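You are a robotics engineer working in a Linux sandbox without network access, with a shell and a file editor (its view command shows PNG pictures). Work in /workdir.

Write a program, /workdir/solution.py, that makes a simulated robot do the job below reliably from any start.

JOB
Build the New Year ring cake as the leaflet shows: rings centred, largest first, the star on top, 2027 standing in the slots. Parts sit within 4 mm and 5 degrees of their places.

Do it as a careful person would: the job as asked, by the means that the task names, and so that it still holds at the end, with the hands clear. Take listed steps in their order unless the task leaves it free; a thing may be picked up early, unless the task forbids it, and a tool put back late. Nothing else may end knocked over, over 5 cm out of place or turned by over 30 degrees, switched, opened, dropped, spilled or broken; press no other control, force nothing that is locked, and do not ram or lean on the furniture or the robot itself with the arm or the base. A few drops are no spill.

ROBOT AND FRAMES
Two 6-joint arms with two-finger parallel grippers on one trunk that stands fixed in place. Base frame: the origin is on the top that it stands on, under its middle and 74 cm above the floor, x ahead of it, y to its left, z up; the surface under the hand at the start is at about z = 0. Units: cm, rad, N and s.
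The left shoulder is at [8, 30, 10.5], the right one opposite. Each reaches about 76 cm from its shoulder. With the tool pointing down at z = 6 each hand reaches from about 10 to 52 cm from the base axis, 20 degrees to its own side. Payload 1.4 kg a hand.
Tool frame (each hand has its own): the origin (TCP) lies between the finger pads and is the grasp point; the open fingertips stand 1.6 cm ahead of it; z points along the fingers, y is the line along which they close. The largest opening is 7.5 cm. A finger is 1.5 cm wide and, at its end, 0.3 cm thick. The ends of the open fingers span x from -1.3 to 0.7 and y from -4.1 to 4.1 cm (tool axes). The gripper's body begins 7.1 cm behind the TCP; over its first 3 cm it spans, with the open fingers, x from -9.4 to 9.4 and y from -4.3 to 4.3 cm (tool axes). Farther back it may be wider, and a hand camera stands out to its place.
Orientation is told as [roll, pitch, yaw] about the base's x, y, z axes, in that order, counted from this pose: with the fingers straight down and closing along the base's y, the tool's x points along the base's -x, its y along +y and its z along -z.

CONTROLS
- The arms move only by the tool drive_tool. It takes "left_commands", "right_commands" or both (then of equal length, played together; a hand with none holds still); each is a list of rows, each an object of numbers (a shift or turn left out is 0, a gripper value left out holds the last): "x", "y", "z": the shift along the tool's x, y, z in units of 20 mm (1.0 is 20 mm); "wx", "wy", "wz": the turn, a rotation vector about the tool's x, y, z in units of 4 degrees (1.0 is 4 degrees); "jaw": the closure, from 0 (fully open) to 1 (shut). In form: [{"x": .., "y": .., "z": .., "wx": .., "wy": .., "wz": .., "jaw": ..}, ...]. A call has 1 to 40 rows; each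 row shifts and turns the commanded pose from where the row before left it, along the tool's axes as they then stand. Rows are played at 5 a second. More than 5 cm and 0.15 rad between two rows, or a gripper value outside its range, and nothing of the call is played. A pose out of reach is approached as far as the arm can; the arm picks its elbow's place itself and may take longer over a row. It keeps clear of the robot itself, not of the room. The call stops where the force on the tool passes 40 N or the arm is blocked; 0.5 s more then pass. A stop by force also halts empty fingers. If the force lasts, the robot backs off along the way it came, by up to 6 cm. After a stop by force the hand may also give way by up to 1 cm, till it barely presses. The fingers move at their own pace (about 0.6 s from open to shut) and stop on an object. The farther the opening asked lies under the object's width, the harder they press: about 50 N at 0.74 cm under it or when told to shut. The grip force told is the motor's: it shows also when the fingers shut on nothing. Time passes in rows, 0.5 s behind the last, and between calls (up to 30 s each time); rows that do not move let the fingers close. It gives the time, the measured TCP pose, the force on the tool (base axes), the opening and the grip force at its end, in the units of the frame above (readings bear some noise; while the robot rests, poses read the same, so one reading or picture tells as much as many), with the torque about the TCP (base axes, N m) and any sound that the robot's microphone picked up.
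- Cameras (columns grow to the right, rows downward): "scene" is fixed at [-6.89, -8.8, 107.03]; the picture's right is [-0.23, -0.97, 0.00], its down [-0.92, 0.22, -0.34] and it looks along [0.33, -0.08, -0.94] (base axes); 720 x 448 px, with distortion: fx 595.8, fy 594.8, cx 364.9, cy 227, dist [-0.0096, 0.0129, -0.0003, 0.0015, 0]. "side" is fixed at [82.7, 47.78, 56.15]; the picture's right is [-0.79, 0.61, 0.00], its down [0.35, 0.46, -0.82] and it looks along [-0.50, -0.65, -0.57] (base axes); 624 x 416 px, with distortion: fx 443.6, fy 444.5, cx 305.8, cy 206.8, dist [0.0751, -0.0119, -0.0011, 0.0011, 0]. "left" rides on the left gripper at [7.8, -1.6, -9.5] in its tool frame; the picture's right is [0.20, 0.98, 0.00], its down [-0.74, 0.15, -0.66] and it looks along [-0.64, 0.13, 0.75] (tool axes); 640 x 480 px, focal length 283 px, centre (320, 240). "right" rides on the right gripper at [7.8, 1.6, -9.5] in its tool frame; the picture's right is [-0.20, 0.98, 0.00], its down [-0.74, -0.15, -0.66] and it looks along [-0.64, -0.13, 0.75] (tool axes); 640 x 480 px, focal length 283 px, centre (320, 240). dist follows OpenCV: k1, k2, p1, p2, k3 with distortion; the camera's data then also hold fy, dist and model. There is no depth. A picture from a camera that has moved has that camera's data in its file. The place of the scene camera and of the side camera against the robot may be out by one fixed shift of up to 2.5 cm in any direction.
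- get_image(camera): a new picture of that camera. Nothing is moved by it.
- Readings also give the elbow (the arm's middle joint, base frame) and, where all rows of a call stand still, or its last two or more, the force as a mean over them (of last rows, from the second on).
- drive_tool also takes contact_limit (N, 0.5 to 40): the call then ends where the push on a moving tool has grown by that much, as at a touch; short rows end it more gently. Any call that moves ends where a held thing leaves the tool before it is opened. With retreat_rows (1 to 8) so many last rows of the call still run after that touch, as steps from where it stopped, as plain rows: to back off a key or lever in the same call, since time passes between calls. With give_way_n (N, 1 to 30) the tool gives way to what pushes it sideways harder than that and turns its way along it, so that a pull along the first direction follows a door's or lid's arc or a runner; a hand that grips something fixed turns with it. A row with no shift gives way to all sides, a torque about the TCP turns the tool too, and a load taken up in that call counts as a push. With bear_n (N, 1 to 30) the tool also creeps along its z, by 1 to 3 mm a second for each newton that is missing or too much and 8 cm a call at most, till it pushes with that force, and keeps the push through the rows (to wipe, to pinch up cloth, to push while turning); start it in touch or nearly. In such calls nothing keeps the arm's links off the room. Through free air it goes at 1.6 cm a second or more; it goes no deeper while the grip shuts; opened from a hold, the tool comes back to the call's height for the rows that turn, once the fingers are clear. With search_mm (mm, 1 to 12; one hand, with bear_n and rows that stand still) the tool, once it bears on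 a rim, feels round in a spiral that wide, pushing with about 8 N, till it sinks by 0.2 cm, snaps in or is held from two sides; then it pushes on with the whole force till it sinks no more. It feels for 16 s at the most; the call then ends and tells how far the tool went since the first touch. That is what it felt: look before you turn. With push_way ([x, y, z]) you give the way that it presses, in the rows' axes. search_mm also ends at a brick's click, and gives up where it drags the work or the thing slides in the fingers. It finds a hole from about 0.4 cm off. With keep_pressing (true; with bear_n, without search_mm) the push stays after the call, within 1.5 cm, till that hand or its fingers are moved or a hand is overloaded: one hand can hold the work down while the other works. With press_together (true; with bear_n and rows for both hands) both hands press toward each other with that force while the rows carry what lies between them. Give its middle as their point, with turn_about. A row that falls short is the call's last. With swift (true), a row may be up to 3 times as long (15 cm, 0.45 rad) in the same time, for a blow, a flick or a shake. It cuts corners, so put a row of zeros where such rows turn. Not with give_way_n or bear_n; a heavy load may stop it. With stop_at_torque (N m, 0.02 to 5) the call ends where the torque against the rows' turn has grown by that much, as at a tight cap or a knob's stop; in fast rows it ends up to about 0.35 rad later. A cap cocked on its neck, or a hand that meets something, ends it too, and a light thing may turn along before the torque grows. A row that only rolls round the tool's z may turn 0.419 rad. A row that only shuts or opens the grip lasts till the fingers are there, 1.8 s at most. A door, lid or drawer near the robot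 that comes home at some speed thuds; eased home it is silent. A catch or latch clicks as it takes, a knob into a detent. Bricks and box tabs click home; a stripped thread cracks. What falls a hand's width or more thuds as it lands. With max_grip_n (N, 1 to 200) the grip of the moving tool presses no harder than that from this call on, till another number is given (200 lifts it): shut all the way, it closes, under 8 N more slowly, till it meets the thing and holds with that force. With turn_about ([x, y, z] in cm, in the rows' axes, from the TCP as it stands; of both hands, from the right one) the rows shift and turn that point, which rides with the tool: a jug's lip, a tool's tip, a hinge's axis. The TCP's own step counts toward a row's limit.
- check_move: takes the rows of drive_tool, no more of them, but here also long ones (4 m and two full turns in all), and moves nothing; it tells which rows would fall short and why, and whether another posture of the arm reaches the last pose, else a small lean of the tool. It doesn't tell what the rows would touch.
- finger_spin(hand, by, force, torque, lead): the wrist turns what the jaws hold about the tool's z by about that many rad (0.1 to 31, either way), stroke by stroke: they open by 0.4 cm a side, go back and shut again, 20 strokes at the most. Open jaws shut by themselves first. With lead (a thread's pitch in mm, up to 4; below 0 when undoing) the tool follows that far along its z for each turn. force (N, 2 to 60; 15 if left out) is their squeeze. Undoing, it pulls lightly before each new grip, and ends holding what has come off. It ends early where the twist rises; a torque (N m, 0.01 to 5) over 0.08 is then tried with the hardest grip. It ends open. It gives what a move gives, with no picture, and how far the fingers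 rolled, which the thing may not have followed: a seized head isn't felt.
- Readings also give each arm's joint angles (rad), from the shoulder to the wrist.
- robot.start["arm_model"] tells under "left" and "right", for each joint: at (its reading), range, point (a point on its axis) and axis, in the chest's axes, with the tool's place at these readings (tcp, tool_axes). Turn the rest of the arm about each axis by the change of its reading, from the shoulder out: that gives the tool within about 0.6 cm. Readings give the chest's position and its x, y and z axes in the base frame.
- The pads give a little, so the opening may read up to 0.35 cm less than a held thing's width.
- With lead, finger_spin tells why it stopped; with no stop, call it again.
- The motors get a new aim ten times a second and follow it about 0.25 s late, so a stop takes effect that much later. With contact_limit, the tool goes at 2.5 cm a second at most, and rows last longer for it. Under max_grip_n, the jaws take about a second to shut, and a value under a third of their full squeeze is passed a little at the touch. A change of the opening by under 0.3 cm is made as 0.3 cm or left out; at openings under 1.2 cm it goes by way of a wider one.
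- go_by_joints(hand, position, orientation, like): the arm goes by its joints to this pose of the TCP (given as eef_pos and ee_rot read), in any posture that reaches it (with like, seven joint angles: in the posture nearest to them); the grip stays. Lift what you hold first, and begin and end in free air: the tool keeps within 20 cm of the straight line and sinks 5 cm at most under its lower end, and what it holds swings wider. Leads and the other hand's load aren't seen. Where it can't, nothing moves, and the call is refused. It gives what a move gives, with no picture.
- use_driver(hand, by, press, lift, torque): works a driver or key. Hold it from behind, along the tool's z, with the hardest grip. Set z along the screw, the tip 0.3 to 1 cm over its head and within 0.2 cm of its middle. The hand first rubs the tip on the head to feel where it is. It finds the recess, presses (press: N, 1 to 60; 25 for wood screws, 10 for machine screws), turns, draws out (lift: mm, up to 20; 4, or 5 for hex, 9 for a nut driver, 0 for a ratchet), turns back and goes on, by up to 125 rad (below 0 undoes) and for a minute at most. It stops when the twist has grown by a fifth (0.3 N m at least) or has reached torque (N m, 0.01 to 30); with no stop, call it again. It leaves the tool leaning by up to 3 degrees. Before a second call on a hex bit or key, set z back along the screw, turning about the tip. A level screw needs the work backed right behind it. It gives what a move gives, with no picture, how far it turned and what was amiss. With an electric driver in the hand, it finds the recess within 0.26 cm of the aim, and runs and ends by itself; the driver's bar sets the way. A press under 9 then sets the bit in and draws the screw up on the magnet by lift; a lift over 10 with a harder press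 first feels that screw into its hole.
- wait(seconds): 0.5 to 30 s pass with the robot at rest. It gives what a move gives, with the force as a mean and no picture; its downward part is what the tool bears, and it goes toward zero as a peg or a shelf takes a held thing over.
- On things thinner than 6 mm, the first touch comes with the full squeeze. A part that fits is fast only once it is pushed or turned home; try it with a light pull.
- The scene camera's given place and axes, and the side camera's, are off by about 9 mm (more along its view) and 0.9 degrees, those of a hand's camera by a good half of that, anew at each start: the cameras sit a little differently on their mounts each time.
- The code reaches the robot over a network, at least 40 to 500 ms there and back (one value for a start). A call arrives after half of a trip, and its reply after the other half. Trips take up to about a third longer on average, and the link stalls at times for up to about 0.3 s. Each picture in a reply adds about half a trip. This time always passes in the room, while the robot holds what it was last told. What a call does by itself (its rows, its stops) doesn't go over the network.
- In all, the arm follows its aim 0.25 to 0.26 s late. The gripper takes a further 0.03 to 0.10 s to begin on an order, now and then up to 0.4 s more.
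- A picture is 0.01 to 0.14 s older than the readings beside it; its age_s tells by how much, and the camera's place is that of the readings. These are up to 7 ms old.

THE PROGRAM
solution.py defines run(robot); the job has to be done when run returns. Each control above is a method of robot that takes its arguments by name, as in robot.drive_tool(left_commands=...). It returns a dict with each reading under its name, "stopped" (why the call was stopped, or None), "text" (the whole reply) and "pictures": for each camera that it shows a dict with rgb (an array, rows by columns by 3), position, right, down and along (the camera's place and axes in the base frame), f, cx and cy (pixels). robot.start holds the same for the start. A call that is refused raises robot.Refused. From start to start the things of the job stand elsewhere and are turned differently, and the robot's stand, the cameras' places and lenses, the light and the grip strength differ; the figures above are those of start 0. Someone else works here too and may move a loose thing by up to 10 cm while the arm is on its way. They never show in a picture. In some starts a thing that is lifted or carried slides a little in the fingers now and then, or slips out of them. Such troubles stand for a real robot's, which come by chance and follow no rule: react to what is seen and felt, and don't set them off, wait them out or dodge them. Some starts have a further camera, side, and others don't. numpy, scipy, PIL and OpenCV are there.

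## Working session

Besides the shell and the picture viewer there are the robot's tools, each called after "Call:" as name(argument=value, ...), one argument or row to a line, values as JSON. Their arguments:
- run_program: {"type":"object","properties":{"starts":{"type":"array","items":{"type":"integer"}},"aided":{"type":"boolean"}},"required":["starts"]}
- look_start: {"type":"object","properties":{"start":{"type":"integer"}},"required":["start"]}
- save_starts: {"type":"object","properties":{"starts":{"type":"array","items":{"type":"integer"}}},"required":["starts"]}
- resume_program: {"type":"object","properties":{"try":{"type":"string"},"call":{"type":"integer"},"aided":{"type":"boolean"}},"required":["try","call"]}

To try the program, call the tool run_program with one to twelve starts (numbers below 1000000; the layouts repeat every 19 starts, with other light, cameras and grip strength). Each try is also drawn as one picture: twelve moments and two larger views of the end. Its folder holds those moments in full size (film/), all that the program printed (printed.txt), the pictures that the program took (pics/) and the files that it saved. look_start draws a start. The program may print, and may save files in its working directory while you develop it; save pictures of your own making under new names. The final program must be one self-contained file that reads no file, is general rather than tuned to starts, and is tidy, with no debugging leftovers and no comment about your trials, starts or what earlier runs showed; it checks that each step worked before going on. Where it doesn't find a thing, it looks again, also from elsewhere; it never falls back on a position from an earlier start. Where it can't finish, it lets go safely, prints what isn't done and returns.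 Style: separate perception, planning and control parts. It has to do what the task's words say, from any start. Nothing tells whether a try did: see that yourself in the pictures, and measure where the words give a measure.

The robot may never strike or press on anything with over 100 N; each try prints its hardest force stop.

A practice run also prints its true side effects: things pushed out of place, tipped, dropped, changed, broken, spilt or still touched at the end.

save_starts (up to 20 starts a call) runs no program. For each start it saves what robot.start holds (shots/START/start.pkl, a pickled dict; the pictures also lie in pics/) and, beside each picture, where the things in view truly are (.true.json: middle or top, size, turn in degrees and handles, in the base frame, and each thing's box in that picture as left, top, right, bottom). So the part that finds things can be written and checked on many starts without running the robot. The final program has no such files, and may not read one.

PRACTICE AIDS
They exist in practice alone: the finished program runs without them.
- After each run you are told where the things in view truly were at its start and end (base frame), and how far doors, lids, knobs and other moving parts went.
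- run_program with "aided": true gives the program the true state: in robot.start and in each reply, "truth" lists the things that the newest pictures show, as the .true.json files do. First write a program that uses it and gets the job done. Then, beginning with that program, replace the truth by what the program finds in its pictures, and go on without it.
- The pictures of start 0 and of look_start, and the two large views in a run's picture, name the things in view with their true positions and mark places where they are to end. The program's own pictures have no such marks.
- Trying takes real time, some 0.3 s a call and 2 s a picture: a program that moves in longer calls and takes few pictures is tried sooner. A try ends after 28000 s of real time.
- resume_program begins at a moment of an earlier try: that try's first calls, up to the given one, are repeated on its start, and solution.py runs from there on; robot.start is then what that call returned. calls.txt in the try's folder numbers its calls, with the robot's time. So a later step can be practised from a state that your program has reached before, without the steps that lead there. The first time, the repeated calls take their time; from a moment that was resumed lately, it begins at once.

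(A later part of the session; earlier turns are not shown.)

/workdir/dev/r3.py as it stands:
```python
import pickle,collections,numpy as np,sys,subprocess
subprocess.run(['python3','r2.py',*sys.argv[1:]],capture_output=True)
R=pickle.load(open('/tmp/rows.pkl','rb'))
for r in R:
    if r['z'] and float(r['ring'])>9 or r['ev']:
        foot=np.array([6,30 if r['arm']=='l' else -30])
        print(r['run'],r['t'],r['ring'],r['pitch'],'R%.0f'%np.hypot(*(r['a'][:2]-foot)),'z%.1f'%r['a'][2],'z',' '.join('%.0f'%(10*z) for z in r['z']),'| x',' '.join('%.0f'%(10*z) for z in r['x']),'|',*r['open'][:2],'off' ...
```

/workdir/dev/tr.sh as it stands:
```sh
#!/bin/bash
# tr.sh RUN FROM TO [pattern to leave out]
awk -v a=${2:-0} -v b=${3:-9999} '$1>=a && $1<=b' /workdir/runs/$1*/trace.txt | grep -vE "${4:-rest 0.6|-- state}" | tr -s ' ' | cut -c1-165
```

```bash
cd /workdir; cat dev/h.py | head -230; cd dev; python3 r3.py 057 | tail -90
```

```text
# ---- dev harness: logging
import re, pickle, builtins, traceback, time as _time
np.set_printoptions(precision=2, suppress=True, linewidth=190)
_f = open('trace.txt', 'w')
TIME_ALLOWED = 2000.0
LOG = []; LAST = {}; TRUTH = {}; CUR = {}
def tr(*a): builtins.print('%4.0f' % LAST.get('time', 0), *a, file=_f, flush=True)
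def print(*a): tr('!!', *a); builtins.print(*a)
def _key(t):
    return t['name'] + ('%.1f' % max(t['size']) if 'ring' in t['name'] else '')
def _merge(tt):
    twos = [t for t in tt if 'two' in t['name']]
    new = {_key(t): t for t in tt if 'two' not in t['name']}
    if 'two0' not in TRUTH:
        new.update({'two%d' % i: t for i, t in enumerate(twos)})
    else:
        ks = [k for k in ('two0', 'two1') if k in TRUTH]
        best = min(itertools.permutations(('two0', 'two1'), len(twos)), key=lambda p: sum(length(np.subtract(TRUTH[k]['centre'], t['centre'])) if k in TRUTH else 5 for k, t in zip(p, twos)))
        new.update(dict(zip(best, twos)))
    for k, t in new.items():
        if k in TRUTH and k != CUR.get('key') and (length(np.subtract(TRUTH[k]['centre'], t['centre'])) > .25 or abs(TRUTH[k]['tilt'] - t['tilt']) > 4):
            tr('   ** MOVED', k, TRUTH[k]['centre'], TRUTH[k]['yaw'], '->', t['centre'], t['yaw'], 'tilt', t['tilt'])
        TRUTH[k] = t
def key_of(p):
    if isinstance(p, Ring): return 'almond ring%.1f' % (2 * p.radius)
    if isinstance(p, Star): return 'chocolate star topper'
    if p.digit != '2': return 'chocolate figure ' + {'0': 'zero', '7': 'seven'}[p.digit]
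    at = CUR.get('at') if CUR.get('part') is p else None
    at = p.pose if at is None else at
    return min(('two0', 'two1'), key=lambda k: length(TRUTH[k]['centre'] - apply(at, p.centre)) if k in TRUTH and at is not None else 99)
def _pair(table): CUR['at'] = None
def true_board():
    B = TRUTH['slate cake board']; return upright(*B['centre'][:2], 0, np.radians(B['yaw'] + 90))
def true_of(p):
    return TRUTH.get(key_of(p)) if TRUTH else None
def err(p, pose):
    t = true_of(p)
    CUR['at'] = pose if CUR.get('part') is p else CUR.get('at'); t = true_of(p)
    if isinstance(p, Figure) and p.digit == '2' and TRUTH: t = min((TRUTH[k] for k in ('two0', 'two1') if k in TRUTH), key=lambda t: length(t['centre'] - apply(pose, p.centre)))
    if not t: return ''
    c = apply(CUR['table'].board @ inverse(true_board()), t['centre'])
    mid = {Ring: .7, Star: 3.45, Figure: 2.9}[type(p)]
    return 'err %s T%d/%d' % (apply(pose, mid * UP) - c, np.degrees(tilt_of(pose)), t['tilt'])
def off(p):
    t = true_of(p)
    if not t: return ''
    g = p.goal(true_board()); return 'OFF %s z%.1f T%d Y%d' % ((t['centre'] - origin(g))[:2], t['foot_top_z'][0] - g[2, 3], t['tilt'], t['yaw'] - TRUTH['slate cake board']['yaw'])
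_note = Arm.note
def note(self, reply):
    _note(self, reply); LAST.update(reply)
    if hasattr(self, 'aim') and re.search('short|reach|clear of', reply.get('text', '')): tr('   TEXT', reply['text'][:230].replace('\n', ' '))
    if reply.get('truth'): _merge(reply['truth'])
Arm.note = note
_picture = Arm.picture
def picture(self):
    reply = self.robot.get_image(camera=self.side); pic = reply['pictures'][self.side]
    if reply.get('truth'): _merge(reply['truth'])
    p = CUR.get('part'); table = CUR['table']
    LOG.append(dict(tag=CUR.get('tag'), side=self.side, pic=dict(pic, rgb=cv2.imencode('.png', pic['rgb'], [cv2.IMWRITE_PNG_COMPRESSION, 1])[1]), q=self.readings, cam=self.calibration.camera(self.readings), tool=self.tool, opening=self.opening, truth=dict(TRUTH), time=LAST['time'],
                    part=table.parts.index(p) if p else None, poses=[q.pose for q in table.parts], board=table.board))
    return pic
Arm.picture = picture
def wrap_method(cls, name, after=None, before=None):
    f = getattr(cls, name)
    def g(self, *a, **k):
        old = CUR.get('tag'); CUR['tag'] = name
        if before: before(self, *a, **k)
        try: r = f(self, *a, **k)
        finally: CUR['tag'] = old
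        if after: after(self, r, *a, **k)
        return r
    setattr(cls, name, g)
_measure_resting = measure_resting
def measure_resting(view, part, guess, doubt, tilt=0.02):
    f = _measure_resting(view, part, guess, doubt, tilt)
    if CUR.get('tag') in ('examine', 'inspect'): CUR.setdefault('fits', []).append('%s %.2f/%d' % (part.name[-4:], f.share, f.count)); return f
    tr('    #%d rest %.1f  %.2f/%d' % (len(LOG) - 1, doubt, f.share, f.count), 'step', origin(f.pose) - origin(guess), err(part, f.pose), off(part) if CUR.get('done') else '')
    return f
measure_resting_dev = measure_resting
_update = Held.update
def update(self, view, tool, may_jump=True):
    before = self.values.copy(); s = _update(self, view, tool, may_jump); a = CUR['arm']
    LOG[-1].update(held=before, after=self.values.copy(), planned=self.planned, pinch=self.pinch)
    tr('    #%d held %.2f' % (len(LOG) - 1, s), '%.2f/%.0f' % (a.opening, LAST[a.side + '_grip_force']), self.values[:7], err(self.part, tool @ self.shape(self.values)), off(self.part) if length(origin(tool)[:2] - origin(CUR['h'].goal)[:2]) < 10 else '')
    return s
Held.update = update
def _start(self):
    CUR['at'] = None; CUR.update(part=self.part, key=key_of(self.part) if TRUTH else None, arm=self.arm, h=self, done=False); g = self.plan.grasp
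    tr(self.part.name, self.arm.side, 'cost %.1f width %.1f pitch %.1f' % (self.plan.cost, self.grip.width, np.arctan2(g[2, 0], -g[2, 2])), origin(self.part.pose), '->', origin(self.goal))
wrap_method(Handling, 'run', before=_start)
wrap_method(Pushing, 'run', before=lambda self: (_start(self), tr('    PUSH', off(self.part))))
def _tower(): return ' '.join('%s%s' % (p.name[4:8], off(p)[4:].split(' z')[0]) for p in CUR['table'].stack()[-4:])
wrap_method(Pushing, 'sight', after=lambda self, r, d: tr('        #%d judged' % (len(LOG) - 1), origin(self.part.pose) - origin(self.plan.goal), CUR.pop('b', ''), _tower()))
def _pushed(self, r, tool, way):
    if TRUTH: self.note(self.robot.wait(seconds=.5))
    tr('    pushed, left', origin(tool) - origin(self.tool), 'to go %.2f' % ((origin(CUR['h'].pick) - origin(tool)) @ -way), np.array(LAST[self.side + '_ft_force']), _tower())
wrap_method(Arm, 'push', after=_pushed)
wrap_method(Handling, 'let_go', before=lambda self: CUR.update(done=True))
wrap_method(Handling, 'track')
wrap_method(Arm, 'lower', after=lambda self, r, tool, *a: tr('    lowered to %.2f' % (self.tool[2, 3] - tool[2, 3]), np.array(LAST[self.side + '_ft_force'])))
for _c in (Handling, StarHandling): wrap_method(_c, 'find_seat', after=lambda self, r, v, s: tr('        seat', r if r is None else origin(r) - origin(s), CUR.pop('b', '')))
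wrap_method(Handling, 'sight', after=lambda self, r, d: tr('        judged', origin(self.part.pose) - origin(self.part.goal(self.table.board)), CUR.pop('b', '')) if CUR['done'] else 0)
_measure_board = measure_board
def measure_board(*a):
    f = _measure_board(*a); CUR['b'] = 'board %.2f/%d' % (f.share, f.count); return f
wrap_method(Arm, 'calibrate', after=lambda self, r, t: tr('calibrated', self.side, len(self.calibration.sightings), self.calibration.values[:2], np.degrees(self.calibration.values[2:8])))
_evidence = evidence
def evidence(v, p, pose):
    r = _evidence(v, p, pose); CUR.setdefault('ev', []).extend(['%s:%s' % (p.name.replace(' cm ring', '').split()[-1], '/'.join('%d' % x for x in r))] * int(r.max() > 15)); return r
_recognise = recognise
def recognise(*a):
    r = _recognise(*a); fits = CUR.pop('fits', [])
    CUR['lost'] = [p for p in CUR['table'].parts if p.lost]; tr('    #%d recognise' % (len(LOG) - 1), *CUR.pop('ev', []))
    return r
wrap_method(Scout, 'examine', after=lambda *a: [tr('      found', p.name, origin(p.pose), 'Y%d' % np.degrees(yaw_of(p.pose)), err(p, p.pose)) for p in CUR['lost'] if not p.lost])
wrap_method(Scout, 'look_at', before=lambda self, t, b, *a: tr('look_at', t, len(b)))
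_measure_heading = measure_heading
def measure_heading(v, rings, u):
    CUR['tag'] = 'examine'; y = _measure_heading(v, rings, u); CUR['tag'] = None; tr('heading %.1f' % np.degrees(y), (true_of(rings[0]) or {}).get('yaw'), *CUR.pop('fits', [])); return y
_fixed_view = fixed_view
def fixed_view(pic, c):
    v = _fixed_view(pic, c); LOG.append(dict(tag='scene', pic=dict(pic, rgb=cv2.imencode('.png', pic['rgb'])[1]), truth=dict(TRUTH), cam=v.pose)); return v
_init = Builder.__init__
def init(self, robot): _init(self, robot); CUR['table'] = self.table; CUR['builder'] = self
Builder.__init__ = init
def _inspected(self, r):
    tr('   inspected #%d' % (len(LOG) - 1), *['%s:%s' % (p.name.replace(' cm ring', '').split()[-1], 'LOST' if p.lost else '%.2f' % p.offset(self.table.board)[0] + ('/' + err(p, p.pose)[4:] if TRUTH and 0 else '')) for p in self.table.parts if p.pose is not None and self.table.over_board(p.pose)])
wrap_method(Scout, 'inspect', after=_inspected, before=lambda self: CUR.update(key=None))
_measure_stacked = measure_stacked
def measure_stacked(view, ring, guess, doubt):
    f = _measure_stacked(view, ring, guess, doubt)
    if CUR.get('tag') != 'inspect': tr('        stacked', ring.name[4:8], '%.2f/%d' % (f.share, f.count), f.values[:2], err(ring, f.pose))
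    return f
def _tip(self):
    tr('        tip %.2f' % (fingertip_height(self.arm.tool, self.arm.opening) - self.goal[2, 3]), 'hover %.2f' % self.hover)
wrap_method(RingHandling, 'align', after=lambda self, r, s: _tip(self))
class Proxy:
    def __init__(self, robot): self.__dict__.update(_r=robot, start=robot.start, Refused=robot.Refused, count=0)
    def __getattr__(self, name):
        def call(**k):
            self.count += 1
            return getattr(self._r, name)(**k)
        return call
STATES = []; RESUME = None; RESUMES = []; FULL = None; DROP = {}
PART_KEYS = ('pose', 'home', 'lost', 'slot', 'moves', 'nudges', 'failed_picks')
def _checkpoint(self):
    t = self.table
    STATES.append(copy.deepcopy(dict(call=self.robot.count, time=LAST['time'], model=self.robot.start['arm_model'], cams=list(self.scout.corrections), corrections=self.scout.corrections,
        parts=[{k: v for k, v in vars(p).items() if k in PART_KEYS} for p in t.parts], table={k: getattr(t, k) for k in ('board', 'ground', 'trays', 'in_doubt')}, figures=[t.parts.index(f) for f in self.figures],
        arms=[dict({k: getattr(a, k) for k in ('aim', 'friction', 'handicap')}, cal=vars(a.calibration)) for a in self.arms], truth=TRUTH)))
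    tr('-- state %d call %d' % (len(STATES) - 1, self.robot.count))
wrap_method(Builder, 'step', before=_checkpoint)
def _restore(self):
    s = RESUME; t = self.table
    for p, d in zip(t.parts, s['parts']): vars(p).update(d)
    vars(t).update(s['table']); self.figures = [t.parts[i] for i in s['figures']]; self.scout.corrections = s['corrections']; TRUTH.update(s['truth'])
    for a, d in zip(self.arms, s['arms']): vars(a.calibration).update(d.pop('cal')); vars(a).update(d)
_run = run
def run(robot):
    global RESUME
    robot = Proxy(robot)
    if robot.start['time'] > 1: RESUME = min(RESUMES, key=lambda s: abs(s['time'] - robot.start['time']))
    DROP.update(eval(((RESUME['drop'] if RESUME else FULL) or '{}')))
    DROP.setdefault('seed', int(abs(sum(robot.start['left_eef_pos'])) * 1000))
    if RESUME:
        robot.count = RESUME['call']; robot.start = dict(robot.wait(seconds=.5), arm_model=RESUME['model'], pictures=dict.fromkeys(RESUME['cams']))
        Arm.wake = lambda self: None; Scout.survey = lambda self: _restore(CUR['builder'])
    _merge(robot.start.get('truth', [])); t0 = _time.process_time()
    try: _run(robot)
    except Exception: tr(traceback.format_exc()); builtins.print(traceback.format_exc()[-300:])
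    finally:
        CUR['key'] = None; b = CUR['builder']
        if TRUTH:
            b.arms[0].note(robot.wait(seconds=.5))
            _pair(b.table)
            for p in b.table.parts: tr('END', p.name, off(p))
        tr('cpu %.0f' % (_time.process_time() - t0))
        pickle.dump(STATES, open('states.pkl', 'wb'))
        pickle.dump(dict(log=LOG, cal={a.side: (a.calibration.seen_mount, a.calibration.values) for a in b.arms}), open('log.pkl', 'wb'))
401 135 16.0 -0.2 R19 z0.4 z 0 -0 0 -0 -1 -2 | x -1 -2 -2 -3 -3 -2 | 1.4 1.36 off 0.04
401 195 14.8 -0.4 R45 z0.4 z -0 -2 -1 -2 -2 -3 -4 -4 | x -1 -1 0 0 -0 1 1 1 | 1.48 1.4 off 0.19
401 263 13.6 -0.2 R33 z0.4 z -1 -0 -0 -1 -1 -1 -1 | x 0 0 -0 -0 -0 0 0 | 1.44 1.4 off 0.06
401 324 12.4 -0.4 R33 z0.4 z 0 -1 -0 -1 -1 -1 | x 0 4 4 4 4 4 | 1.48 1.36 off 0.11
401 373 11.2 -0.4 R26 z0.4 z -1 -1 -0 -1 0 1 0 0 | x 1 1 -1 0 -0 -0 -0 -0 | 1.44 1.44 off 0.04
401 523 10.0 -0.3 R38 z0.4 z 0 -1 -0 -0 0 0 0 | x -0 1 1 0 0 0 0 | 1.48 1.36 off 0.04
401 674 7.6 -0.3 R43 z9.6 z  | x  | off None DROP
401 768 7.6 -0.3 R41 z11.0 z  | x  | off None s too much in the fingers
401 822 7.6 -0.3 R41 z11.0 z -4 | x 3 | 1.33 off None DROP
401 893 7.6 -0.3 R40 z11.0 z  | x  | off None DROP
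401 1024 8.8 -0.3 R43 z9.6 z  | x  | off None s too much in the fingers
401 1198 7.6 -0.3 R43 z10.9 z 1 1 | x -0 -0 | 1.48 1.01 off None DROP
410 174 16.0 -0.3 R18 z0.4 z 0 -1 -2 -1 -2 -3 | x -0 -1 0 -0 -0 -0 | 1.4 1.4 off 0.0
410 255 14.8 -0.4 R37 z0.4 z -0 -2 -1 -3 -4 -5 -6 -7 | x -1 -2 -1 -2 -2 -2 0 2 | 1.42 1.4 off 0.42
410 396 13.6 -0.3 R33 z0.4 z 0 -1 -1 -1 -2 -2 -2 -4 | x 0 -0 -0 0 0 0 0 0 | 1.46 1.37 off 0.54
410 493 13.6 -0.6 R48 z4.0 z  | x  | off None  ring is not where it was
410 555 13.6 -0.6 R48 z4.0 z  | x  | off None  ring is not where it was
410 678 12.4 -0.4 R26 z0.4 z -1 -2 -1 -4 -5 | x -2 -2 0 -1 -0 | 1.43 1.42 off 0.36
410 806 11.2 -0.4 R18 z0.4 z -0 -3 -4 -6 -6 | x -0 -3 -3 -2 -2 | 1.45 1.33 off 0.1
410 928 11.2 -0.4 R48 z6.8 z 0 -1 -2 -2 -2 | x -1 -0 -2 -1 -1 | 1.25 1.25 off 36.59
410 1020 12.4 -0.3 R43 z5.4 z 3 -3 | x -1 -8 | 1.38 1.25 off None the left arm cannot reach
410 1242 12.4 -0.7 R50 z4.3 z 0 -0 0 -2 -3 -3 | x -0 1 1 1 3 3 | 1.34 1.24 off 0.2
410 1306 11.2 -0.4 R25 z0.1 z -1 -1 -0 -0 -1 -1 -2 -2 | x 2 2 2 1 1 1 1 1 | 1.28 1.27 off 0.36
410 1454 10.0 -0.3 R37 z0.4 z 0 -1 -1 -1 -1 -1 | x -0 -0 -0 -0 -1 -0 | 1.44 1.42 off 0.14
411 153 16.0 -0.4 R47 z0.4 z -0 -1 -1 -1 -1 | x 1 1 1 3 3 | 1.41 1.39 off 0.01
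411 209 14.8 -0.5 R53 z0.4 z -0 -2 -2 -5 -7 -7 -8 | x 2 3 4 2 5 7 7 | 1.41 1.41 off 0.49
411 381 14.8 -0.1 R36 z2.6 z -1 -4 -4 | x 3 4 4 | 1.18 1.18 off None DROP
411 475 14.8 0.1 R37 z2.6 z -2 -4 -3 -2 -3 | x 6 6 6 6 5 | 1.16 1.16 off 0.13
411 536 13.6 -0.3 R50 z0.4 z 0 -1 -1 -2 -2 -2 | x -0 -1 -1 -1 -1 -1 | 1.43 1.41 off 0.01
411 597 12.4 -0.1 R36 z0.4 z 0 -1 -1 -4 -4 -4 | x -0 -0 -0 -0 -0 -0 | 1.43 1.43 off 0.13
411 658 11.2 -0.1 R38 z0.4 z 1 -0 | x 0 0 | 1.48 1.35 off None DROP
411 744 11.2 -0.1 R43 z0.3 z 1 0 1 0 -0 -0 | x 1 1 1 1 1 1 | 1.31 1.35 off 0.2
411 810 10.0 -0.2 R46 z0.4 z -0 -0 -1 -0 -0 | x 0 -0 -0 -0 -0 | 1.41 1.41 off 33.2
411 875 10.0 -0.5 R54 z0.0 z -1 -1 -1 -2 -1 -1 | x 1 0 0 1 1 1 | 1.43 1.41 off 0.1
412 139 16.0 -0.3 R48 z0.4 z 0 -1 -1 -1 -2 -2 | x 1 1 2 1 2 1 | 1.47 1.38 off 0.1
412 194 14.8 -0.5 R54 z0.4 z -0 -1 -1 -2 -4 -5 | x 0 1 1 0 0 -0 | 1.44 1.35 off 0.28
412 276 13.6 -0.4 R50 z0.4 z 0 -1 -1 -1 -2 -3 -4 -4 | x -0 1 1 1 1 1 1 -1 | 1.44 1.38 off 0.1
412 345 12.4 -0.2 R37 z0.4 z 1 0 0 -0 -0 -1 -1 | x -0 1 1 1 1 1 1 | 1.5 1.41 off 0.14
412 402 11.2 -0.2 R39 z0.4 z 0 -0 0 -1 -1 -1 -1 -2 | x 0 0 -0 -0 -0 -0 -0 -0 | 1.44 1.41 off 0.1
412 471 10.0 0.1 R42 z0.4 z -1 -2 -2 -2 -2 | x -1 -1 -1 -1 -1 | 1.44 1.41 off 33.04
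412 528 10.0 -0.4 R53 z0.0 z 0 -1 -0 -1 -0 | x -1 -1 -1 -1 -1 | 1.41 1.38 off 0.14
413 142 16.0 -0.2 R42 z0.4 z 1 -1 -1 -1 -1 -2 -2 | x 0 0 0 0 0 0 0 | 1.44 1.38 off 0.17
413 192 14.8 -0.3 R51 z0.4 z 1 -2 -2 -2 -2 | x -1 2 2 3 3 | 1.41 1.34 off 0.06
413 247 13.6 -0.2 R44 z0.4 z 1 -0 -0 -2 -2 -3 -3 -3 | x 0 1 0 -0 -0 -0 -0 -0 | 1.47 1.38 off 0.3
413 331 12.4 -0.0 R33 z0.4 z -0 -1 -1 -1 -2 | x -1 -1 -1 -0 -0 | 1.44 1.38 off 0.11
413 375 11.2 -0.0 R38 z0.4 z 1 0 0 0 -2 -1 -1 | x 1 1 1 0 1 1 1 | 1.44 1.44 off 0.26
413 456 11.2 -0.1 R32 z6.8 z -0 -1 -10 | x -1 -1 -1 | 1.44 1.31 off None DROP
414 146 16.0 -0.2 R40 z0.4 z 0 -1 -1 -1 -1 -1 -2 | x 1 1 1 0 0 0 0 | 1.47 1.39 off 0.1
414 201 14.8 0.1 R41 z0.4 z -0 -2 -2 -2 -3 -4 -4 | x 1 -0 -1 -0 -0 -0 -0 | 1.49 1.41 off 0.0
414 258 13.6 -0.2 R40 z0.4 z 0 -1 -0 -1 -2 -2 | x 0 0 0 0 0 0 | 1.41 1.36 off 0.1
414 310 12.4 -0.1 R23 z0.4 z 0 1 1 -1 -2 -2 | x 1 1 1 0 -0 -0 | 1.41 1.41 off 0.1
414 359 11.2 0.1 R35 z0.4 z 0 -1 -1 -1 -1 -2 -2 -3 | x 1 0 0 0 0 0 0 0 | 1.47 1.41 off 0.14
414 420 10.0 -0.5 R53 z0.4 z -0 -1 -5 | x -0 -0 4 | 1.45 1.36 off None DROP
414 503 10.0 -0.2 R29 z8.2 z -2 -2 -8 | x 2 2 4 | 1.39 0.99 off None DROP
414 580 11.2 -0.1 R29 z6.8 z -2 -3 -4 | x 1 -5 -6 | 1.41 1.09 off None DROP
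414 718 11.2 -0.1 R30 z6.8 z -0 -0 -1 -1 -1 -1 | x -2 -2 -2 -2 -2 -2 | 1.36 1.34 off 1.02
414 764 11.2 -0.3 R31 z6.8 z  | x  | off None e is now the measured one
414 849 11.2 -0.0 R28 z6.6 z 7 7 6 6 6 6 6 6 | x 2 2 2 2 2 2 2 2 | 1.34 1.32 off 46.28
414 916 12.4 -0.3 R29 z5.4 z -4 | x 1 | 1.22 off None DROP
414 1005 12.4 0.2 R26 z3.7 z 5 4 4 4 4 | x 3 1 1 2 2 | 1.47 1.47 off 0.1
414 1050 11.2 0.1 R36 z0.3 z 0 -2 -2 -1 -2 -2 -2 -2 | x -2 -1 -1 -1 -1 -1 -1 -1 | 1.51 1.36 off 0.1
414 1123 11.2 0.2 R31 z6.8 z  | x  | off None  ring is not where it was
414 1137 11.2 0.2 R31 z6.8 z  | x  | off None  ring is not where it was
414 1150 10.0 -0.2 R32 z0.5 z -0 -1 -1 -1 -1 -1 -0 | x 0 0 0 0 0 0 0 | 1.3 1.3 off 1.0
414 1214 10.0 -0.3 R31 z8.2 z  | x  | off None  ring is not where it was
414 1230 10.0 -0.3 R31 z8.2 z  | x  | off None  ring is not where it was
414 1251 10.0 -0.3 R31 z8.2 z  | x  | off None  ring is not where it was
414 1278 10.0 -0.3 R31 z8.2 z  | x  | off None  ring is not where it was
414 1303 10.0 -0.3 R31 z8.2 z  | x  | off None  ring is not where it was
414 1319 10.0 -0.2 R31 z8.2 z  | x  | off None DROP
414 1373 10.0 -0.3 R31 z8.2 z -3 | x 3 | 1.39 off None DROP
414 1479 10.0 -0.2 R31 z8.2 z -1 -2 -1 -2 -3 -3 -3 | x -1 -1 -1 -1 1 3 3 | 1.36 1.34 off 0.36
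414 1563 10.0 -0.1 R30 z8.2 z -1 -2 -4 -4 -4 -4 -4 -4 | x -2 -2 -4 -4 -4 -4 -4 -4 | 1.18 1.18 off 41.09
414 1634 11.2 -0.1 R31 z6.8 z -1 -2 -2 -2 | x -4 -5 -6 -6 | 1.41 1.41 off 0.41
414 1690 11.2 -0.1 R31 z6.8 z -3 -3 -4 -4 | x -4 -4 -4 -4 | 1.18 1.18 off 0.51
414 1724 11.2 -0.1 R31 z6.8 z -4 -3 -3 -3 -3 -3 | x -4 -4 -4 -4 -4 -4 | 1.18 1.18 off 0.5 does not get to its place , a figure 2, a figure 7.
```

```bash
cd /workdir; echo 401; dev/tr.sh 057_start401 570 900 | cut -c1-150 | head -110; echo; echo 410;  dev/tr.sh 057_start410 250 690 | cut -c1-150 | head -150
```

```text
401
 574 #93 rest 0.5 0.79/155 step [ 0.02 -0.05 -0.14] err [ 0.03 0.04 -0.12] T0/0 OFF [0. 0.04] z0.0 T0 Y-61
 574 stacked 10.0 0.81/158 [0.11 0.05] err [-0.06 -0.01 -0. ] T0/0
 574 stacked 11.2 0.66/80 [-0.03 0.02] err [-0.05 0.02 0. ] T0/0
 574 judged [-0.06 0.03 0. ] board 1.00/93
 574 the 8.8 cm ring left cost 0.7 width 1.5 pitch -0.2 [22.34 38.72 0.4 ] -> [39.19 4.19 9.6 ]
 578 #94 rest 1.5 0.93/170 step [-0.48 0.24 -0.23] err [-0.75 -0.04 -0.23] T0/0 
 582 #95 rest 0.4 0.94/155 step [-0.04 -0.01 0.03] err [-0.79 -0.05 -0.19] T0/0 
 588 lowered to -0.03 [-2.2 0.1 2.3]
 591 #96 held 0.94 1.40/4 [-0.06 -0.05 0.05 -0.01 -0. -0. 0.89] err [-0.84 0.23 -0.22] T0/0 
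 593 #97 held 0.94 1.40/3 [-0.07 -0.05 0.04 -0.01 -0. 0. 0.89] err [-0.83 0.35 -0.15] T0/0 
 598 #98 held 0.87 1.40/2 [-0.05 -0.04 0.05 -0.01 -0.01 -0. 0.89] err [ 0.04 0.46 -0.15] T0/1 OFF [-0.1 -0.06] z1.9 T1 Y-16
 598 seat [-0.03 0.07 0.02] board 1.00/73
 602 #99 held 0.79 1.40/3 [-0.06 -0.03 0.05 -0.01 -0. -0. 0.88] err [ 0.09 0.55 -0.16] T0/1 OFF [ 0. -0.06] z0.5 T1 Y-16
 602 seat [-0.05 0.1 -0.03] board 1.00/69
 602 tip 0.50 hover 0.30
 606 #100 rest 0.5 0.88/156 step [ 0. -0.04 -0.19] err [-0.03 0.11 -0.21] T0/0 OFF [ 0. -0.06] z0.0 T0 Y-16
 606 stacked 8.8 0.89/159 [-0.11 0.02] err [ 0.04 0.06 -0. ] T0/0
 606 stacked 10.0 0.76/87 [-0.01 0.02] err [-0.06 0.01 -0. ] T0/0
 606 judged [0.04 0. 0. ] board 1.00/87
 616 the 7.6 cm ring right cost 2.0 width 1.5 pitch -0.4 [ 50.34 -34.26 0.4 ] -> [39.19 4.19 11. ]
 624 #101 rest 1.5 0.85/141 step [-0.5 -0.49 -0.56] err [-0.11 -0.14 -0.56] T0/0 
 630 #102 rest 0.4 0.88/140 step [0.02 0.02 0.07] err [-0.09 -0.12 -0.49] T0/0 
 635 lowered to -0.10 [ 5.2 -0.5 4.8]
 638 #103 held 0.92 1.25/5 [ 0.19 -0.05 0.03 0. -0. -0.01 0.79] err [-0.19 -0.79 -0.56] T0/0 
 640 #104 held 0.86 1.25/5 [ 0.2 -0.05 0.04 0. -0.01 -0.01 0.79] err [-0.1 -0.72 -0.57] T0/1 
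 646 #105 held 0.81 1.25/6 [-0. -0.02 0.11 0.01 0.01 0. 0.79] err [ 0.18 -0.59 -0.26] T1/2 OFF [-0.2 -0.16] z1.7 T2 Y29
 646 seat [-0.06 -0.04 -0.13] board 1.00/56
 650 #106 held 0.76 1.25/5 [-0.03 -0.02 0.13 0.01 0.01 0. 0.78] err [ 0.18 -0.66 -0.22] T0/1 OFF [0.2 0.14] z0.7 T1 Y29
 650 seat [-0.01 -0.07 -0.12] board 1.00/51
 653 #107 held 0.79 1.25/6 [-0.03 -0.01 0.16 0.01 0. 0.01 0.78] err [ 0.22 -0.82 -0.19] T0/1 OFF [0.1 0.14] z0.2 T1 Y29
 653 seat [ 0.04 -0.14 -0.05] board 1.00/52
 656 #108 held 0.69 1.25/6 [-0.04 -0. 0.17 0.01 -0. 0.01 0.78] err [ 0.2 -0.87 -0.27] T0/0 OFF [ 0. -0.06] z0.2 T0 Y29
 656 seat [ 0.06 -0.16 -0.12] board 1.00/54
 659 #109 held 0.78 1.25/6 [-0.04 -0. 0.18 0.01 0. 0.01 0.78] err [ 0.24 -0.82 -0.27] T0/0 OFF [ 0. -0.06] z0.4 T0 Y29
 659 seat [ 0.06 -0.15 -0.12] board 1.00/56
 659 tip 0.30 hover 0.43
 663 #110 rest 0.5 0.55/90 step [ 0.56 0.35 -0.59] err [ 0.39 0.13 -0.72] T0/0 OFF [ 0.1 -0.06] z0.0 T0 Y29
 663 #110 rest 1.0 0.59/93 step [ 0.66 0.43 -0.7 ] err [ 0.49 0.22 -0.83] T0/0 OFF [ 0.1 -0.06] z0.0 T0 Y29
 663 stacked 7.6 0.35/58 [-0.01 0.01] err [ 1.15 0.7 -1.4 ] T0/0
 663 stacked 10.0 0.42/66 [-0.03 -0.05] err [-0.1 -0.05 -0. ] T0/0
 663 judged [ 1.26 0.65 -1.4 ] board 1.00/57
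 674 the 7.6 cm ring left cost 6.1 width 1.5 pitch -0.3 [40.45 4.84 9.6 ] -> [39.19 4.19 11. ]
 682 #111 rest 1.5 0.72/113 step [-0.64 -0.55 0.51] err [ 0.51 0.14 -0.89] T1/0 
 682 stacked 7.6 0.36/59 [-0.12 -0.01] err [ 0.96 0.16 -1.4 ] T0/0
 682 stacked 10.0 0.54/77 [ 0.01 -0.01] err [-0.05 -0.02 -0. ] T0/0
 686 #112 rest 0.4 0.70/111 step [-0.43 -0.03 0.76] err [ 0.57 0.29 -0.73] T1/0 
 686 stacked 7.6 0.54/85 [0.11 0.13] err [-0.04 -0.01 -0. ] T0/0
 686 stacked 8.8 0.74/70 [-0.03 -0.01] err [-0.03 0.06 -0. ] T0/0
 692 lowered to 0.25 [ 1.6 -2.8 2.8]
 703 !! Trouble: the left arm was stopped: stopped in row 1 (left hand): the held thing left the tool; the commanded pose is now the measured one
 703 look_at [39.19 4.19 6.8 ] 0
 708 look_at [39.19 4.19 9.6 ] 1
 713 look_at [39.19 4.19 6.8 ] 2
 723 look_at [39.19 4.19 9.6 ] 3
 751 inspected #116 16.0:0.14 14.8:0.27 13.6:0.12 12.4:0.16 11.2:0.23 10.0:0.09 8.8:0.07 7.6:0.76
 768 the 7.6 cm ring left cost 0.7 width 1.5 pitch -0.3 [38.78 4.83 11. ] -> [39.19 4.19 11. ]
 777 #117 rest 1.5 0.79/130 step [ 0.33 -0.03 -0.53] err [ 0.32 -0.07 -0.53] T2/0 
 777 stacked 7.6 0.44/72 [ 0.04 -0.23] err [ 0.07 -0.18 -0. ] T0/0
 777 stacked 8.8 0.76/78 [ 0.05 -0.09] err [ 0.03 0.09 -0. ] T0/0
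 781 #118 rest 0.4 0.79/126 step [ 0.15 -0.29 -0.34] err [ 0.16 -0.13 -0.38] T2/0 
 781 stacked 7.6 0.49/77 [ 0.05 -0.26] err [ 0.04 -0.18 -0. ] T0/0
 781 stacked 8.8 0.74/70 [ 0.07 -0.09] err [ 0.01 0.1 -0. ] T0/0
 786 lowered to -0.21 [ 4.7 -2.2 3.3]
 794 !! Trouble: the 7.6 cm ring gives too much in the fingers
 794 look_at [39.19 4.19 6.8 ] 0
 798 look_at [39.19 4.19 9.6 ] 1
 801 look_at [39.19 4.19 6.8 ] 2
 811 look_at [39.19 4.19 9.6 ] 3
 822 inspected #122 16.0:0.15 14.8:0.29 13.6:0.11 12.4:0.16 11.2:0.22 10.0:0.10 8.8:0.12 7.6:1.28
 822 the 7.6 cm ring left cost 0.9 width 1.5 pitch -0.3 [38.67 5.36 11. ] -> [39.19 4.19 11. ]
 834 #123 rest 1.5 0.76/128 step [ 0.34 -0.25 -0.42] err [ 0.32 -0.36 -0.42] T2/0 
 834 stacked 7.6 0.51/84 [-0.09 -0.24] err [ 0.08 -0.24 -0. ] T0/0
 834 stacked 8.8 0.70/59 [-0. -0.05] err [-0.06 0.12 -0. ] T0/0
 837 #124 rest 0.4 0.75/119 step [ 0.11 -0.29 -0.39] err [ 0.21 -0.33 -0.35] T2/0 
 837 stacked 7.6 0.52/82 [0.03 0.02] err [-0.04 0.04 -0. ] T0/0
 837 stacked 8.8 0.69/56 [ 0.02 -0.03] err [-0.09 0.11 -0. ] T0/0
 843 lowered to -0.13 [1.4 1.7 3. ]
 847 #125 held 0.79 1.33/5 [ 0.31 0.03 -0.45 -0.01 0.05 -0.01 0.88] err [ 0.26 -0.44 -0.34] T2/2 OFF [-1. 1.24] z-0.2 T2 Y20
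 853 !! Trouble: the left arm was stopped: stopped in row 5 (left hand): the held thing left the tool; the commanded pose is now the measured one
 853 look_at [39.19 4.19 5.4 ] 0
 858 look_at [39.19 4.19 8.2 ] 1
 864 inspected #127 16.0:0.14 14.8:0.26 13.6:0.09 12.4:0.14 11.2:0.24 10.0:0.09 8.8:0.11 7.6:LOST
 864 look_at [38.83 5.07 0.4 ] 0
 873 look_at [38.83 5.07 0.4 ] 1
 877 #129 recognise 7.6:30/24/24/49 7.6:44/21/35/50
 877 found the 7.6 cm ring [37.84 6.03 10.84] Y-1 err [ 0.15 -0.01 -0.16] T0/0
 877 look_at [39.19 4.19 6.8 ] 0
 887 look_at [39.19 4.19 9.6 ] 1
 893 inspected #131 16.0:0.13 14.8:0.27 13.6:0.09 12.4:0.14 11.2:0.22 10.0:0.09 8.8:0.12 7.6:2.39
 893 the 7.6 cm ring left cost 0.8 width 1.5 pitch -0.3 [37.69 6.05 11. ] -> [39.19 4.19 11. ]
 900 #132 rest 1.5 0.68/113 step [ 0.16 0.15 -0.32] err [ 0.17 0.15 -0.32] T1/0 
 900 stacked 7.6 0.55/90 [0.04 0.04] err [-0.08 0.03 -0. ] T0/0
 900 stacked 8.8 0.72/66 [0. 0.02] err [ 0. 0.06 -0. ] T0/0

410
 255 the 14.8 cm ring right cost 3.8 width 1.5 pitch -0.4 [ 42.03 -36.27 0.4 ] -> [39.1 4.18 2.6 ]
 263 #32 rest 1.5 0.87/215 step [-0.65 -0.7 -0.35] err [-0.86 -0.66 -0.35] T1/0 
 270 #33 rest 0.4 0.90/190 step [-0.11 0.14 -0.01] err [-0.96 -0.52 -0.36] T1/0 
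 278 lowered to -0.09 [0.8 0. 2.1]
 281 #34 held 0.88 1.42/3 [-0.1 -0.03 -0.05 0.02 0. 0.02 0.93] err [-0.61 -0.19 -0.47] T1/0 
 290 #35 held 0.87 1.40/2 [-0.15 -0.03 -0.19 -0.03 -0.04 0.02 0.94] err [-0.67 -0.19 -0.05] T67/68 
 297 #36 held 0.74 1.40/2 [-0.14 -0.05 -0.14 -0.05 -0.04 0.01 0.92] err [-0.23 0.19 0.08] T66/66 OFF [ 1.5 -5. ] z-2.0 T66 Y85
 297 seat [-0. -0.06 -0.19] board 1.00/35
 305 #37 held 0.73 1.34/3 [-0.2 -0.07 -0.31 0.01 0.01 0.03 0.89] err [-0.22 0.63 -0.29] T0/0 OFF [ 0.4 -1.3] z0.0 T0 Y64
 305 seat [-0.07 -0.02 -0.09] board 0.98/57
 312 #38 held 0.82 1.34/3 [-0.19 -0.05 -0.42 0.01 -0. 0.02 0.9 ] err [-0.14 0.57 -0.36] T0/1 OFF [-0.3 -0.1] z0.0 T1 Y62
 312 seat [ 0.01 -0.02 -0.06] board 1.00/66
 318 #39 held 0.80 1.34/3 [-0.19 -0.06 -0.46 0.01 0. 0.02 0.9 ] err [-0.01 0.52 -0.26] T0/1 OFF [-0.3 -0.2] z-0.1 T1 Y63
 318 seat [ 0.13 -0.13 0.06] board 0.98/65
 323 #40 held 0.81 1.34/2 [ 0.03 -0.04 -0.56 -0.05 -0.03 0.03 0.9 ] err [-0.04 0.38 -0.2 ] T3/3 OFF [-0.3 0. ] z-0.3 T3 Y62
 323 seat [ 0.14 -0.17 -0.02] board 0.97/56
 329 #41 held 0.76 1.25/3 [ 0.2 -0.03 -0.72 -0.12 -0.04 -0.01 0.88] err [-0.02 0.58 -0.23] T7/8 OFF [-0.2 0.2] z-1.1 T8 Y59
 329 seat [ 0.23 -0.2 -0.02] board 0.99/67
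 329 tip 1.65 hover 0.10
 336 #42 rest 0.5 0.77/176 step [-0.26 0.19 -0.17] err [ 0.05 0.06 -0.19] T0/0 OFF [-0.3 0.3] z0.0 T0 Y58
 336 stacked 14.8 0.79/181 [-0.14 0.08] err [-0.01 0.05 0. ] T0/0
 336 stacked 16.0 0.82/88 [-0.02 0.06] err [-0.01 0.03 0. ] T0/0
 336 judged [-0.31 0.34 0. ] board 0.99/69
 350 the 14.8 cm ring left cost 0.4 width 0.0 pitch -0.2 [38.79 4.52 2.6 ] -> [39.1 4.18 2.6 ]
 350 PUSH OFF [-0.3 0.3] z0.0 T0 Y58
 358 stacked 14.8 0.74/134 [ 0. -0.01] err [-0.01 0.05 0. ] T0/0
 358 #43 judged [-0.32 0.35 0. ] board 1.00/96 16.0[0. 0.] 14.8[-0.3 0.3]
 362 stacked 14.8 0.76/139 [-0. 0.] err [-0.01 0.05 0. ] T0/0
 362 #44 judged [-0.31 0.35 0. ] board 1.00/77 16.0[0. 0.] 14.8[-0.3 0.3]
 368 lowered to -0.21 [ 0.7 -0.7 2.6]
 379 pushed, left [-0.1 0.03 -0.28] to go 1.07 [-3.6 3.3 -0.5] 16.0[0. 0.] 14.8[-0.1 0.2]
 381 stacked 14.8 0.74/123 [-0.13 0.22] err [-0.04 -0.04 0. ] T0/0
 381 #45 judged [-0.14 0.16 0. ] board 1.00/64 16.0[0. 0.] 14.8[-0.1 0.2]
 388 pushed, left [-0.08 0.03 -0.28] to go 1.16 [-4.4 3.6 0.3] 16.0[0.1 0. ] 14.8[0.1 0. ]
 390 stacked 14.8 0.73/118 [-0.13 0.24] err [-0.06 -0.04 0. ] T0/0
 390 #46 judged [ 0.04 -0.04 0. ] board 0.97/61 16.0[0.1 0. ] 14.8[0.1 0. ]
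 396 stacked 14.8 0.71/132 [-0. -0.02] err [-0.06 -0.03 0. ] T0/0
 396 #47 judged [ 0.04 -0.03 0. ] board 1.00/97 16.0[0.1 0. ] 14.8[0.1 0. ]
 396 the 13.6 cm ring left cost 1.8 width 1.5 pitch -0.3 [38.53 26.21 0.4 ] -> [39.1 4.18 4. ]
 401 #48 rest 1.5 0.93/183 step [-0.12 0.43 -0.33] err [-0.11 0.26 -0.33] T0/0 
 411 #49 rest 0.4 0.91/162 step [ 0.01 -0.04 -0. ] err [-0.11 0.22 -0.33] T0/0 
 423 lowered to -0.01 [2.2 1.8 3. ]
 427 #50 held 0.92 1.46/2 [ 0.01 -0.03 0. -0.01 0. 0.01 0.94] err [ 0.14 0.36 -0.36] T0/0 
 436 #51 held 0.88 1.37/3 [-0.02 -0.04 -0.08 -0. 0.03 0. 0.9 ] err [0.22 0.33 0.33] T65/65 
 441 #52 held 0.89 1.37/2 [-0.02 -0.04 -0.08 -0. 0.03 0. 0.9 ] err [0.42 0.16 0.46] T65/65 OFF [-5.1 -1.5] z-2.2 T65 Y-10
 441 seat [0. 0. 0.] board 0.00/0
 449 #53 held 0.82 1.37/3 [ 0.01 -0.03 -0.14 -0.04 0.02 -0. 0.88] err [ 0.67 0.38 -0.2 ] T2/3 OFF [-1.3 -0.4] z-0.2 T3 Y-31
 449 seat [ 0. 0.16 -0.06] board 0.98/48
 457 #54 held 0.91 1.37/2 [ 0.01 -0.02 -0.16 -0.01 0.02 -0. 0.89] err [ 0.54 0.33 -0.16] T0/0 OFF [-0.3 0.2] z0.0 T0 Y-30
 457 seat [-0.02 0.09 -0.05] board 1.00/54
 463 #55 held 0.64 1.37/3 [ 0.01 0.03 -0.18 -0.01 0.04 -0.01 0.9 ] err [0.44 0.23 0.07] T2/3 OFF [ 0.2 -0.1] z-0.4 T3 Y-30
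 463 seat [-0.11 0.06 -0.03] board 1.00/44
 468 #56 held 0.61 1.37/3 [ 0.01 0.05 -0.16 -0.02 0.06 -0. 0.89] err [0.43 0.24 0.2 ] T3/4 OFF [ 0.1 -0.1] z-0.6 T4 Y-30
 468 seat [-0.07 0.01 -0.01] board 1.00/44
 473 #57 held 0.86 1.39/3 [ 0.05 -0.03 -0.37 -0.1 0.03 0.01 0.89] err [ 0.5 0.28 -0.22] T6/7 OFF [ 0.4 -0.3] z-0.8 T7 Y-30
 473 seat [-0.13 0.04 0.01] board 1.00/49
 473 tip 1.06 hover 0.10
 480 #58 rest 0.5 0.80/151 step [ 0.2 0.24 -0.27] err [ 0.03 0.2 -0.26] T0/0 OFF [ 0.5 -0.2] z0.0 T0 Y-30
 480 stacked 13.6 0.78/146 [-0.13 0.04] err [0.04 0.01 0. ] T0/0
 480 stacked 14.8 0.86/65 [ 0.02 -0.19] err [-0.02 0.05 0. ] T0/0
 480 judged [ 0.54 -0.19 0. ] board 1.00/70
 493 the 13.6 cm ring right cost 2.5 width 0.0 pitch -0.6 [39.64 3.99 4. ] -> [39.1 4.18 4. ]
 493 PUSH OFF [ 0.5 -0.2] z0.0 T0 Y-30
 505 stacked 13.6 0.61/100 [-0.15 0.05] err [ 0.03 -0.15 0. ] T0/0
 505 #59 judged [ 0.53 -0.27 0. ] board 0.94/63 16.0[0.1 0. ] 14.8[0. 0.1] 13.6[ 0.5 -0.2]
 516 stacked 13.6 0.55/95 [-0.05 0.03] err [ 0.02 -0.13 0. ] T0/0
 516 !! Trouble: the 13.6 cm ring is not where it was
 516 look_at [39.1 4.18 2.6 ] 0
 539 look_at [39.1 4.18 4. ] 1
 545 inspected #62 16.0:0.06 14.8:0.11 13.6:0.54
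 555 the 13.6 cm ring right cost 2.3 width 0.0 pitch -0.6 [39.59 3.94 4. ] -> [39.1 4.18 4. ]
 555 PUSH OFF [ 0.5 -0.2] z0.0 T0 Y-30
 567 stacked 13.6 0.57/123 [-0.08 -0.05] err [ 0.06 -0.11 0. ] T0/0
 567 #63 judged [ 0.52 -0.27 0. ] board 0.95/76 16.0[0.1 0. ] 14.8[0. 0.1] 13.6[ 0.5 -0.2]
 577 stacked 13.6 0.51/96 [-0.05 -0.01] err [ 0.05 -0.12 0. ] T0/0
 577 !! Trouble: the 13.6 cm ring is not where it was
 577 look_at [39.1 4.18 2.6 ] 0
 601 look_at [39.1 4.18 4. ] 1
 606 inspected #66 16.0:0.05 14.8:0.12 13.6:0.54
 617 the 13.6 cm ring right cost 2.3 width 0.0 pitch -0.6 [39.59 3.94 4. ] -> [39.1 4.18 4. ]
 617 PUSH OFF [ 0.5 -0.2] z0.0 T0 Y-30
 628 stacked 13.6 0.60/123 [-0.1 -0.04] err [ 0.05 -0.13 0. ] T0/0
 628 #67 judged [ 0.52 -0.28 0. ] board 0.95/74 16.0[0.1 0. ] 14.8[0. 0.1] 13.6[ 0.5 -0.2]
 638 stacked 13.6 0.57/105 [-0.04 0.01] err [ 0.02 -0.13 0. ] T0/0
 638 #68 judged [ 0.52 -0.3 0. ] board 1.00/58 16.0[0.1 0. ] 14.8[0. 0.1] 13.6[ 0.5 -0.2]
 647 lowered to 0.06 [5.2 3.4 3.2]
 658 pushed, left [-0.04 -0.02 0.21] to go 1.20 [ 3.3 0.2 -0.7] 16.0[0.1 0. ] 14.8[0. 0.1] 13.6[ 0.3 -0.1]
 660 stacked 13.6 0.60/114 [0.13 0.27] err [-0.08 -0.15 0. ] T0/0
 660 #69 judged [ 0.22 -0.25 0. ] board 0.96/48 16.0[0.1 0. ] 14.8[0. 0.1] 13.6[ 0.3 -0.1]
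 670 pushed, left [0.09 0.07 0.3 ] to go 1.33 [8.1 2.9 1.1] 16.0[0.1 0. ] 14.8[0. 0.1] 13.6[-0.2 0. ]
 672 stacked 13.6 0.62/114 [0.33 0.47] err [-0.02 -0.06 0. ] T0/0
 672 #70 judged [-0.32 -0.06 0. ] board 0.94/49 16.0[0.1 0. ] 14.8[0. 0.1] 13.6[-0.3 0. ]
 678 stacked 13.6 0.62/122 [-0.03 -0.09] err [ 0.08 -0.07 0. ] T0/0
 678 #71 judged [-0.22 -0.07 0. ] board 0.92/69 16.0[0.1 0. ] 14.8[0. 0.1] 13.6[-0.3 0. ]
 678 the 12.4 cm ring right cost 3.3 width 1.5 pitch -0.4 [ 30.77 -21.62 0.4 ] -> [39.1 4.18 5.4 ]
 684 #72 rest 1.5 0.87/194 step [-0.32 -0.23 -0.23] err [-0.47 -0.06 -0.23] T0/0 
 690 #73 rest 0.4 0.94/182 step [-0.06 -0.01 -0.05] err [-0.53 -0.07 -0.28] T0/0 
```

```bash
cd /workdir; cd dev; for r in 053 054 055 056; do ls -d ../runs/${r}* | tr '\n' ' '; echo; done; python3 r3.py 055 | cut -c1-120 | head -70; python3 r3.py 056 | cut -c1-120 | head -100; diff /tmp/src_batchB/30_parts.py ../src/30_parts.py; diff /tmp/src_batchB/75_handling.py ../src/75_handling.py; ls /tmp/src_*
```

```text
../runs/053_start215 ../runs/053_start219 ../runs/053_start226 
../runs/054_start304 ../runs/054_start307 ../runs/054_start309 ../runs/054_start310 ../runs/054_start312 ../runs/054_start313 ../runs/054_start314 ../runs/054_start315 ../runs/054_start316 ../runs/054_start319 ../runs/054_start320 ../runs/054_start322 
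../runs/055_start315 
../runs/056_start316 
315 309 14.8 0.0 R44 z2.6 z  | x  | off None  348 !! Giving up: enough , a figure 2, a figure 7.
316 582 13.6 0.0 R40 z4.0 z  | x  | off None  ring is not where it was
15a16
> RACK_SEATS = shift(0, np.array([9.0, 3.0, -3.0, -9.0]))
18a20
> RING_STEP = 0.6
86a89
>     safe_lean = np.pi
167c170
<         self.radius = 8.0 - 0.6 * level
---
>         self.radius = 8.0 - RING_STEP * level
176,177c179,182
<         if by_wall and not self.swing:
<             self.squeeze, self.aim, self.shallowest = 3.0, 0.31, 0.42
---
>         if self.swing:
>             self.safe_lean, self.shallowest = 0.45, 0.17
>         elif by_wall:
>             self.squeeze, self.shallowest = 3.0, 0.42
186c191
<             for below in (0.45, 0.25))
---
>             for below in (0.55 if self.swing else 0.45, 0.25))
97c97
<         if arm.tool[2, 3] > self.pick[2, 3] + 0.25:
---
>         if arm.tool[2, 3] > self.pick[2, 3] + 0.3:
152c152
<         self.arm.travel(plan_route(self.arm, joints, self.room, self.grip.width, load), speed=2.5)
---
>         self.arm.go_round(joints, self.room, self.grip.width, load, speed=2.5)
175,177c175,180
<         above = lifted(arm.tool, part.lift)
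<         arm.line(above)
<         arm.line(standing_back(arm, above, self.room, opening), speed=3.0)
---
>         self.withdraw(opening)
> 
>     def withdraw(self, opening):
>         above = lifted(self.arm.tool, self.part.lift)
>         self.arm.line(above)
>         self.arm.line(standing_back(self.arm, above, self.room, opening), speed=3.0)
252c255
<         """Brings the ring over its place, barely lifted."""
---
>         """Brings the ring over its place, barely lifted; less nicely if it is slipping out."""
262c265,266
<             if length(error[:2]) < 0.1 and abs(error[2]) < 0.15:
---
>             laxity = 1.0 if self.held.values[2] > -0.45 else 2.2
>             if length(error[:2]) < 0.1 * laxity and abs(error[2]) < 0.15 * laxity:
265a270,316
> class Pushing(Handling):
>     """Pushes a stacked ring into place with the shut fingertips. What is on it rides along."""
> 
>     def __init__(self, table, part, plan):
>         super().__init__(table, part, plan)
>         self.outward = unit((origin(part.pose) - origin(self.goal)) * (1, 1, 0))
>         self.riders, self.pushed = table.above(part), False
> 
>     @property
>     def left(self):
>         """How far the ring has still to go."""
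>         return (origin(self.part.pose) - origin(self.goal)) @ self.outward
> 
>     def run(self):
>         self.approach()
>         try:
>             self.descend()
>             self.move()
>         finally:
>             self.withdraw(0.0)
>         self.sight(0.4)
>         self.table.in_doubt |= bool(self.riders) or not self.board_seen
> 
>     def sight(self, doubt):
>         """Measures the ring. Till it has been pushed, its former place counts as much."""
>         table, ring, view = self.table, self.part, self.arm.look()
>         error = self.board_error(view, ring.pose)
>         view = view.moved(inverse(error))
>         fit = measure_stacked(view.among(table.others(ring)), ring, ring.pose, min(doubt, 0.6))
>         if not fit.sound:
>             raise Trouble(f"{ring.name} is not where it was")
>         self.start = error @ fit.pose
>         way = (origin(fit.pose) - origin(ring.pose)) * (1.0 if self.pushed else 0.5)
>         for part in [ring, *self.riders * self.pushed]:
>             part.pose = shift(*way) @ part.pose
> 
>     def move(self):
>         arm, beside, depth, deepest = self.arm, self.pick, STANDOFF, STANDOFF + self.left + 0.5
>         for _ in range(3):
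>             if self.left < 0.12 or depth >= deepest or not self.table.pushable(self.part):
>                 break
>             depth, self.pushed = min(depth + self.left + 0.1, deepest), True
>             arm.push(shift(*-depth * self.outward) @ beside, -self.outward)
>             arm.line(beside, learn=False)
>             self.sight(0.6)
> 
> 
272a324,327
>     @property
>     def height(self):
>         return self.held_pose[2, 3] - self.goal[2, 3]
> 
290c345,346
<         arm, hover, probe, rim = self.arm, self.part.seat_depth + 0.35, (0, 0), -np.inf
---
>         arm, depth = self.arm, self.part.seat_depth
>         hover, probe, rim = depth + 0.35, (0, 0), -np.inf
304a361,362
>             if self.height > depth + 0.1:
>                 arm.lower(tool(-0.25), 0.25)
306,307c364
<             height = self.held_pose[2, 3] - self.goal[2, 3]
<             if height < max(0.22, rim - 0.45):
---
>             if self.height < max(0.22, rim - 0.45):
309,311c366,368
<             if height > self.part.seat_depth + 0.15:
<                 self.held.sink(arm.tool, height - self.part.seat_depth + 0.15)
<             rim = max(rim, self.held_pose[2, 3] - self.goal[2, 3])
---
>             if self.height > depth + 0.15:
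>                 self.held.sink(arm.tool, min(self.height - depth, 0.3))
>             rim = max(rim, min(self.height, depth))
/tmp/src_batchB:
10_geometry.py
20_arm_model.py
30_parts.py
40_view.py
42_board.py
44_ring.py
46_solid.py
48_parts_seen.py
60_plan.py
70_arm.py
75_handling.py
80_builder.py

/tmp/src_batchC:
10_geometry.py
20_arm_model.py
30_parts.py
40_view.py
42_board.py
44_ring.py
46_solid.py
48_parts_seen.py
60_plan.py
70_arm.py
75_handling.py
80_builder.py
```

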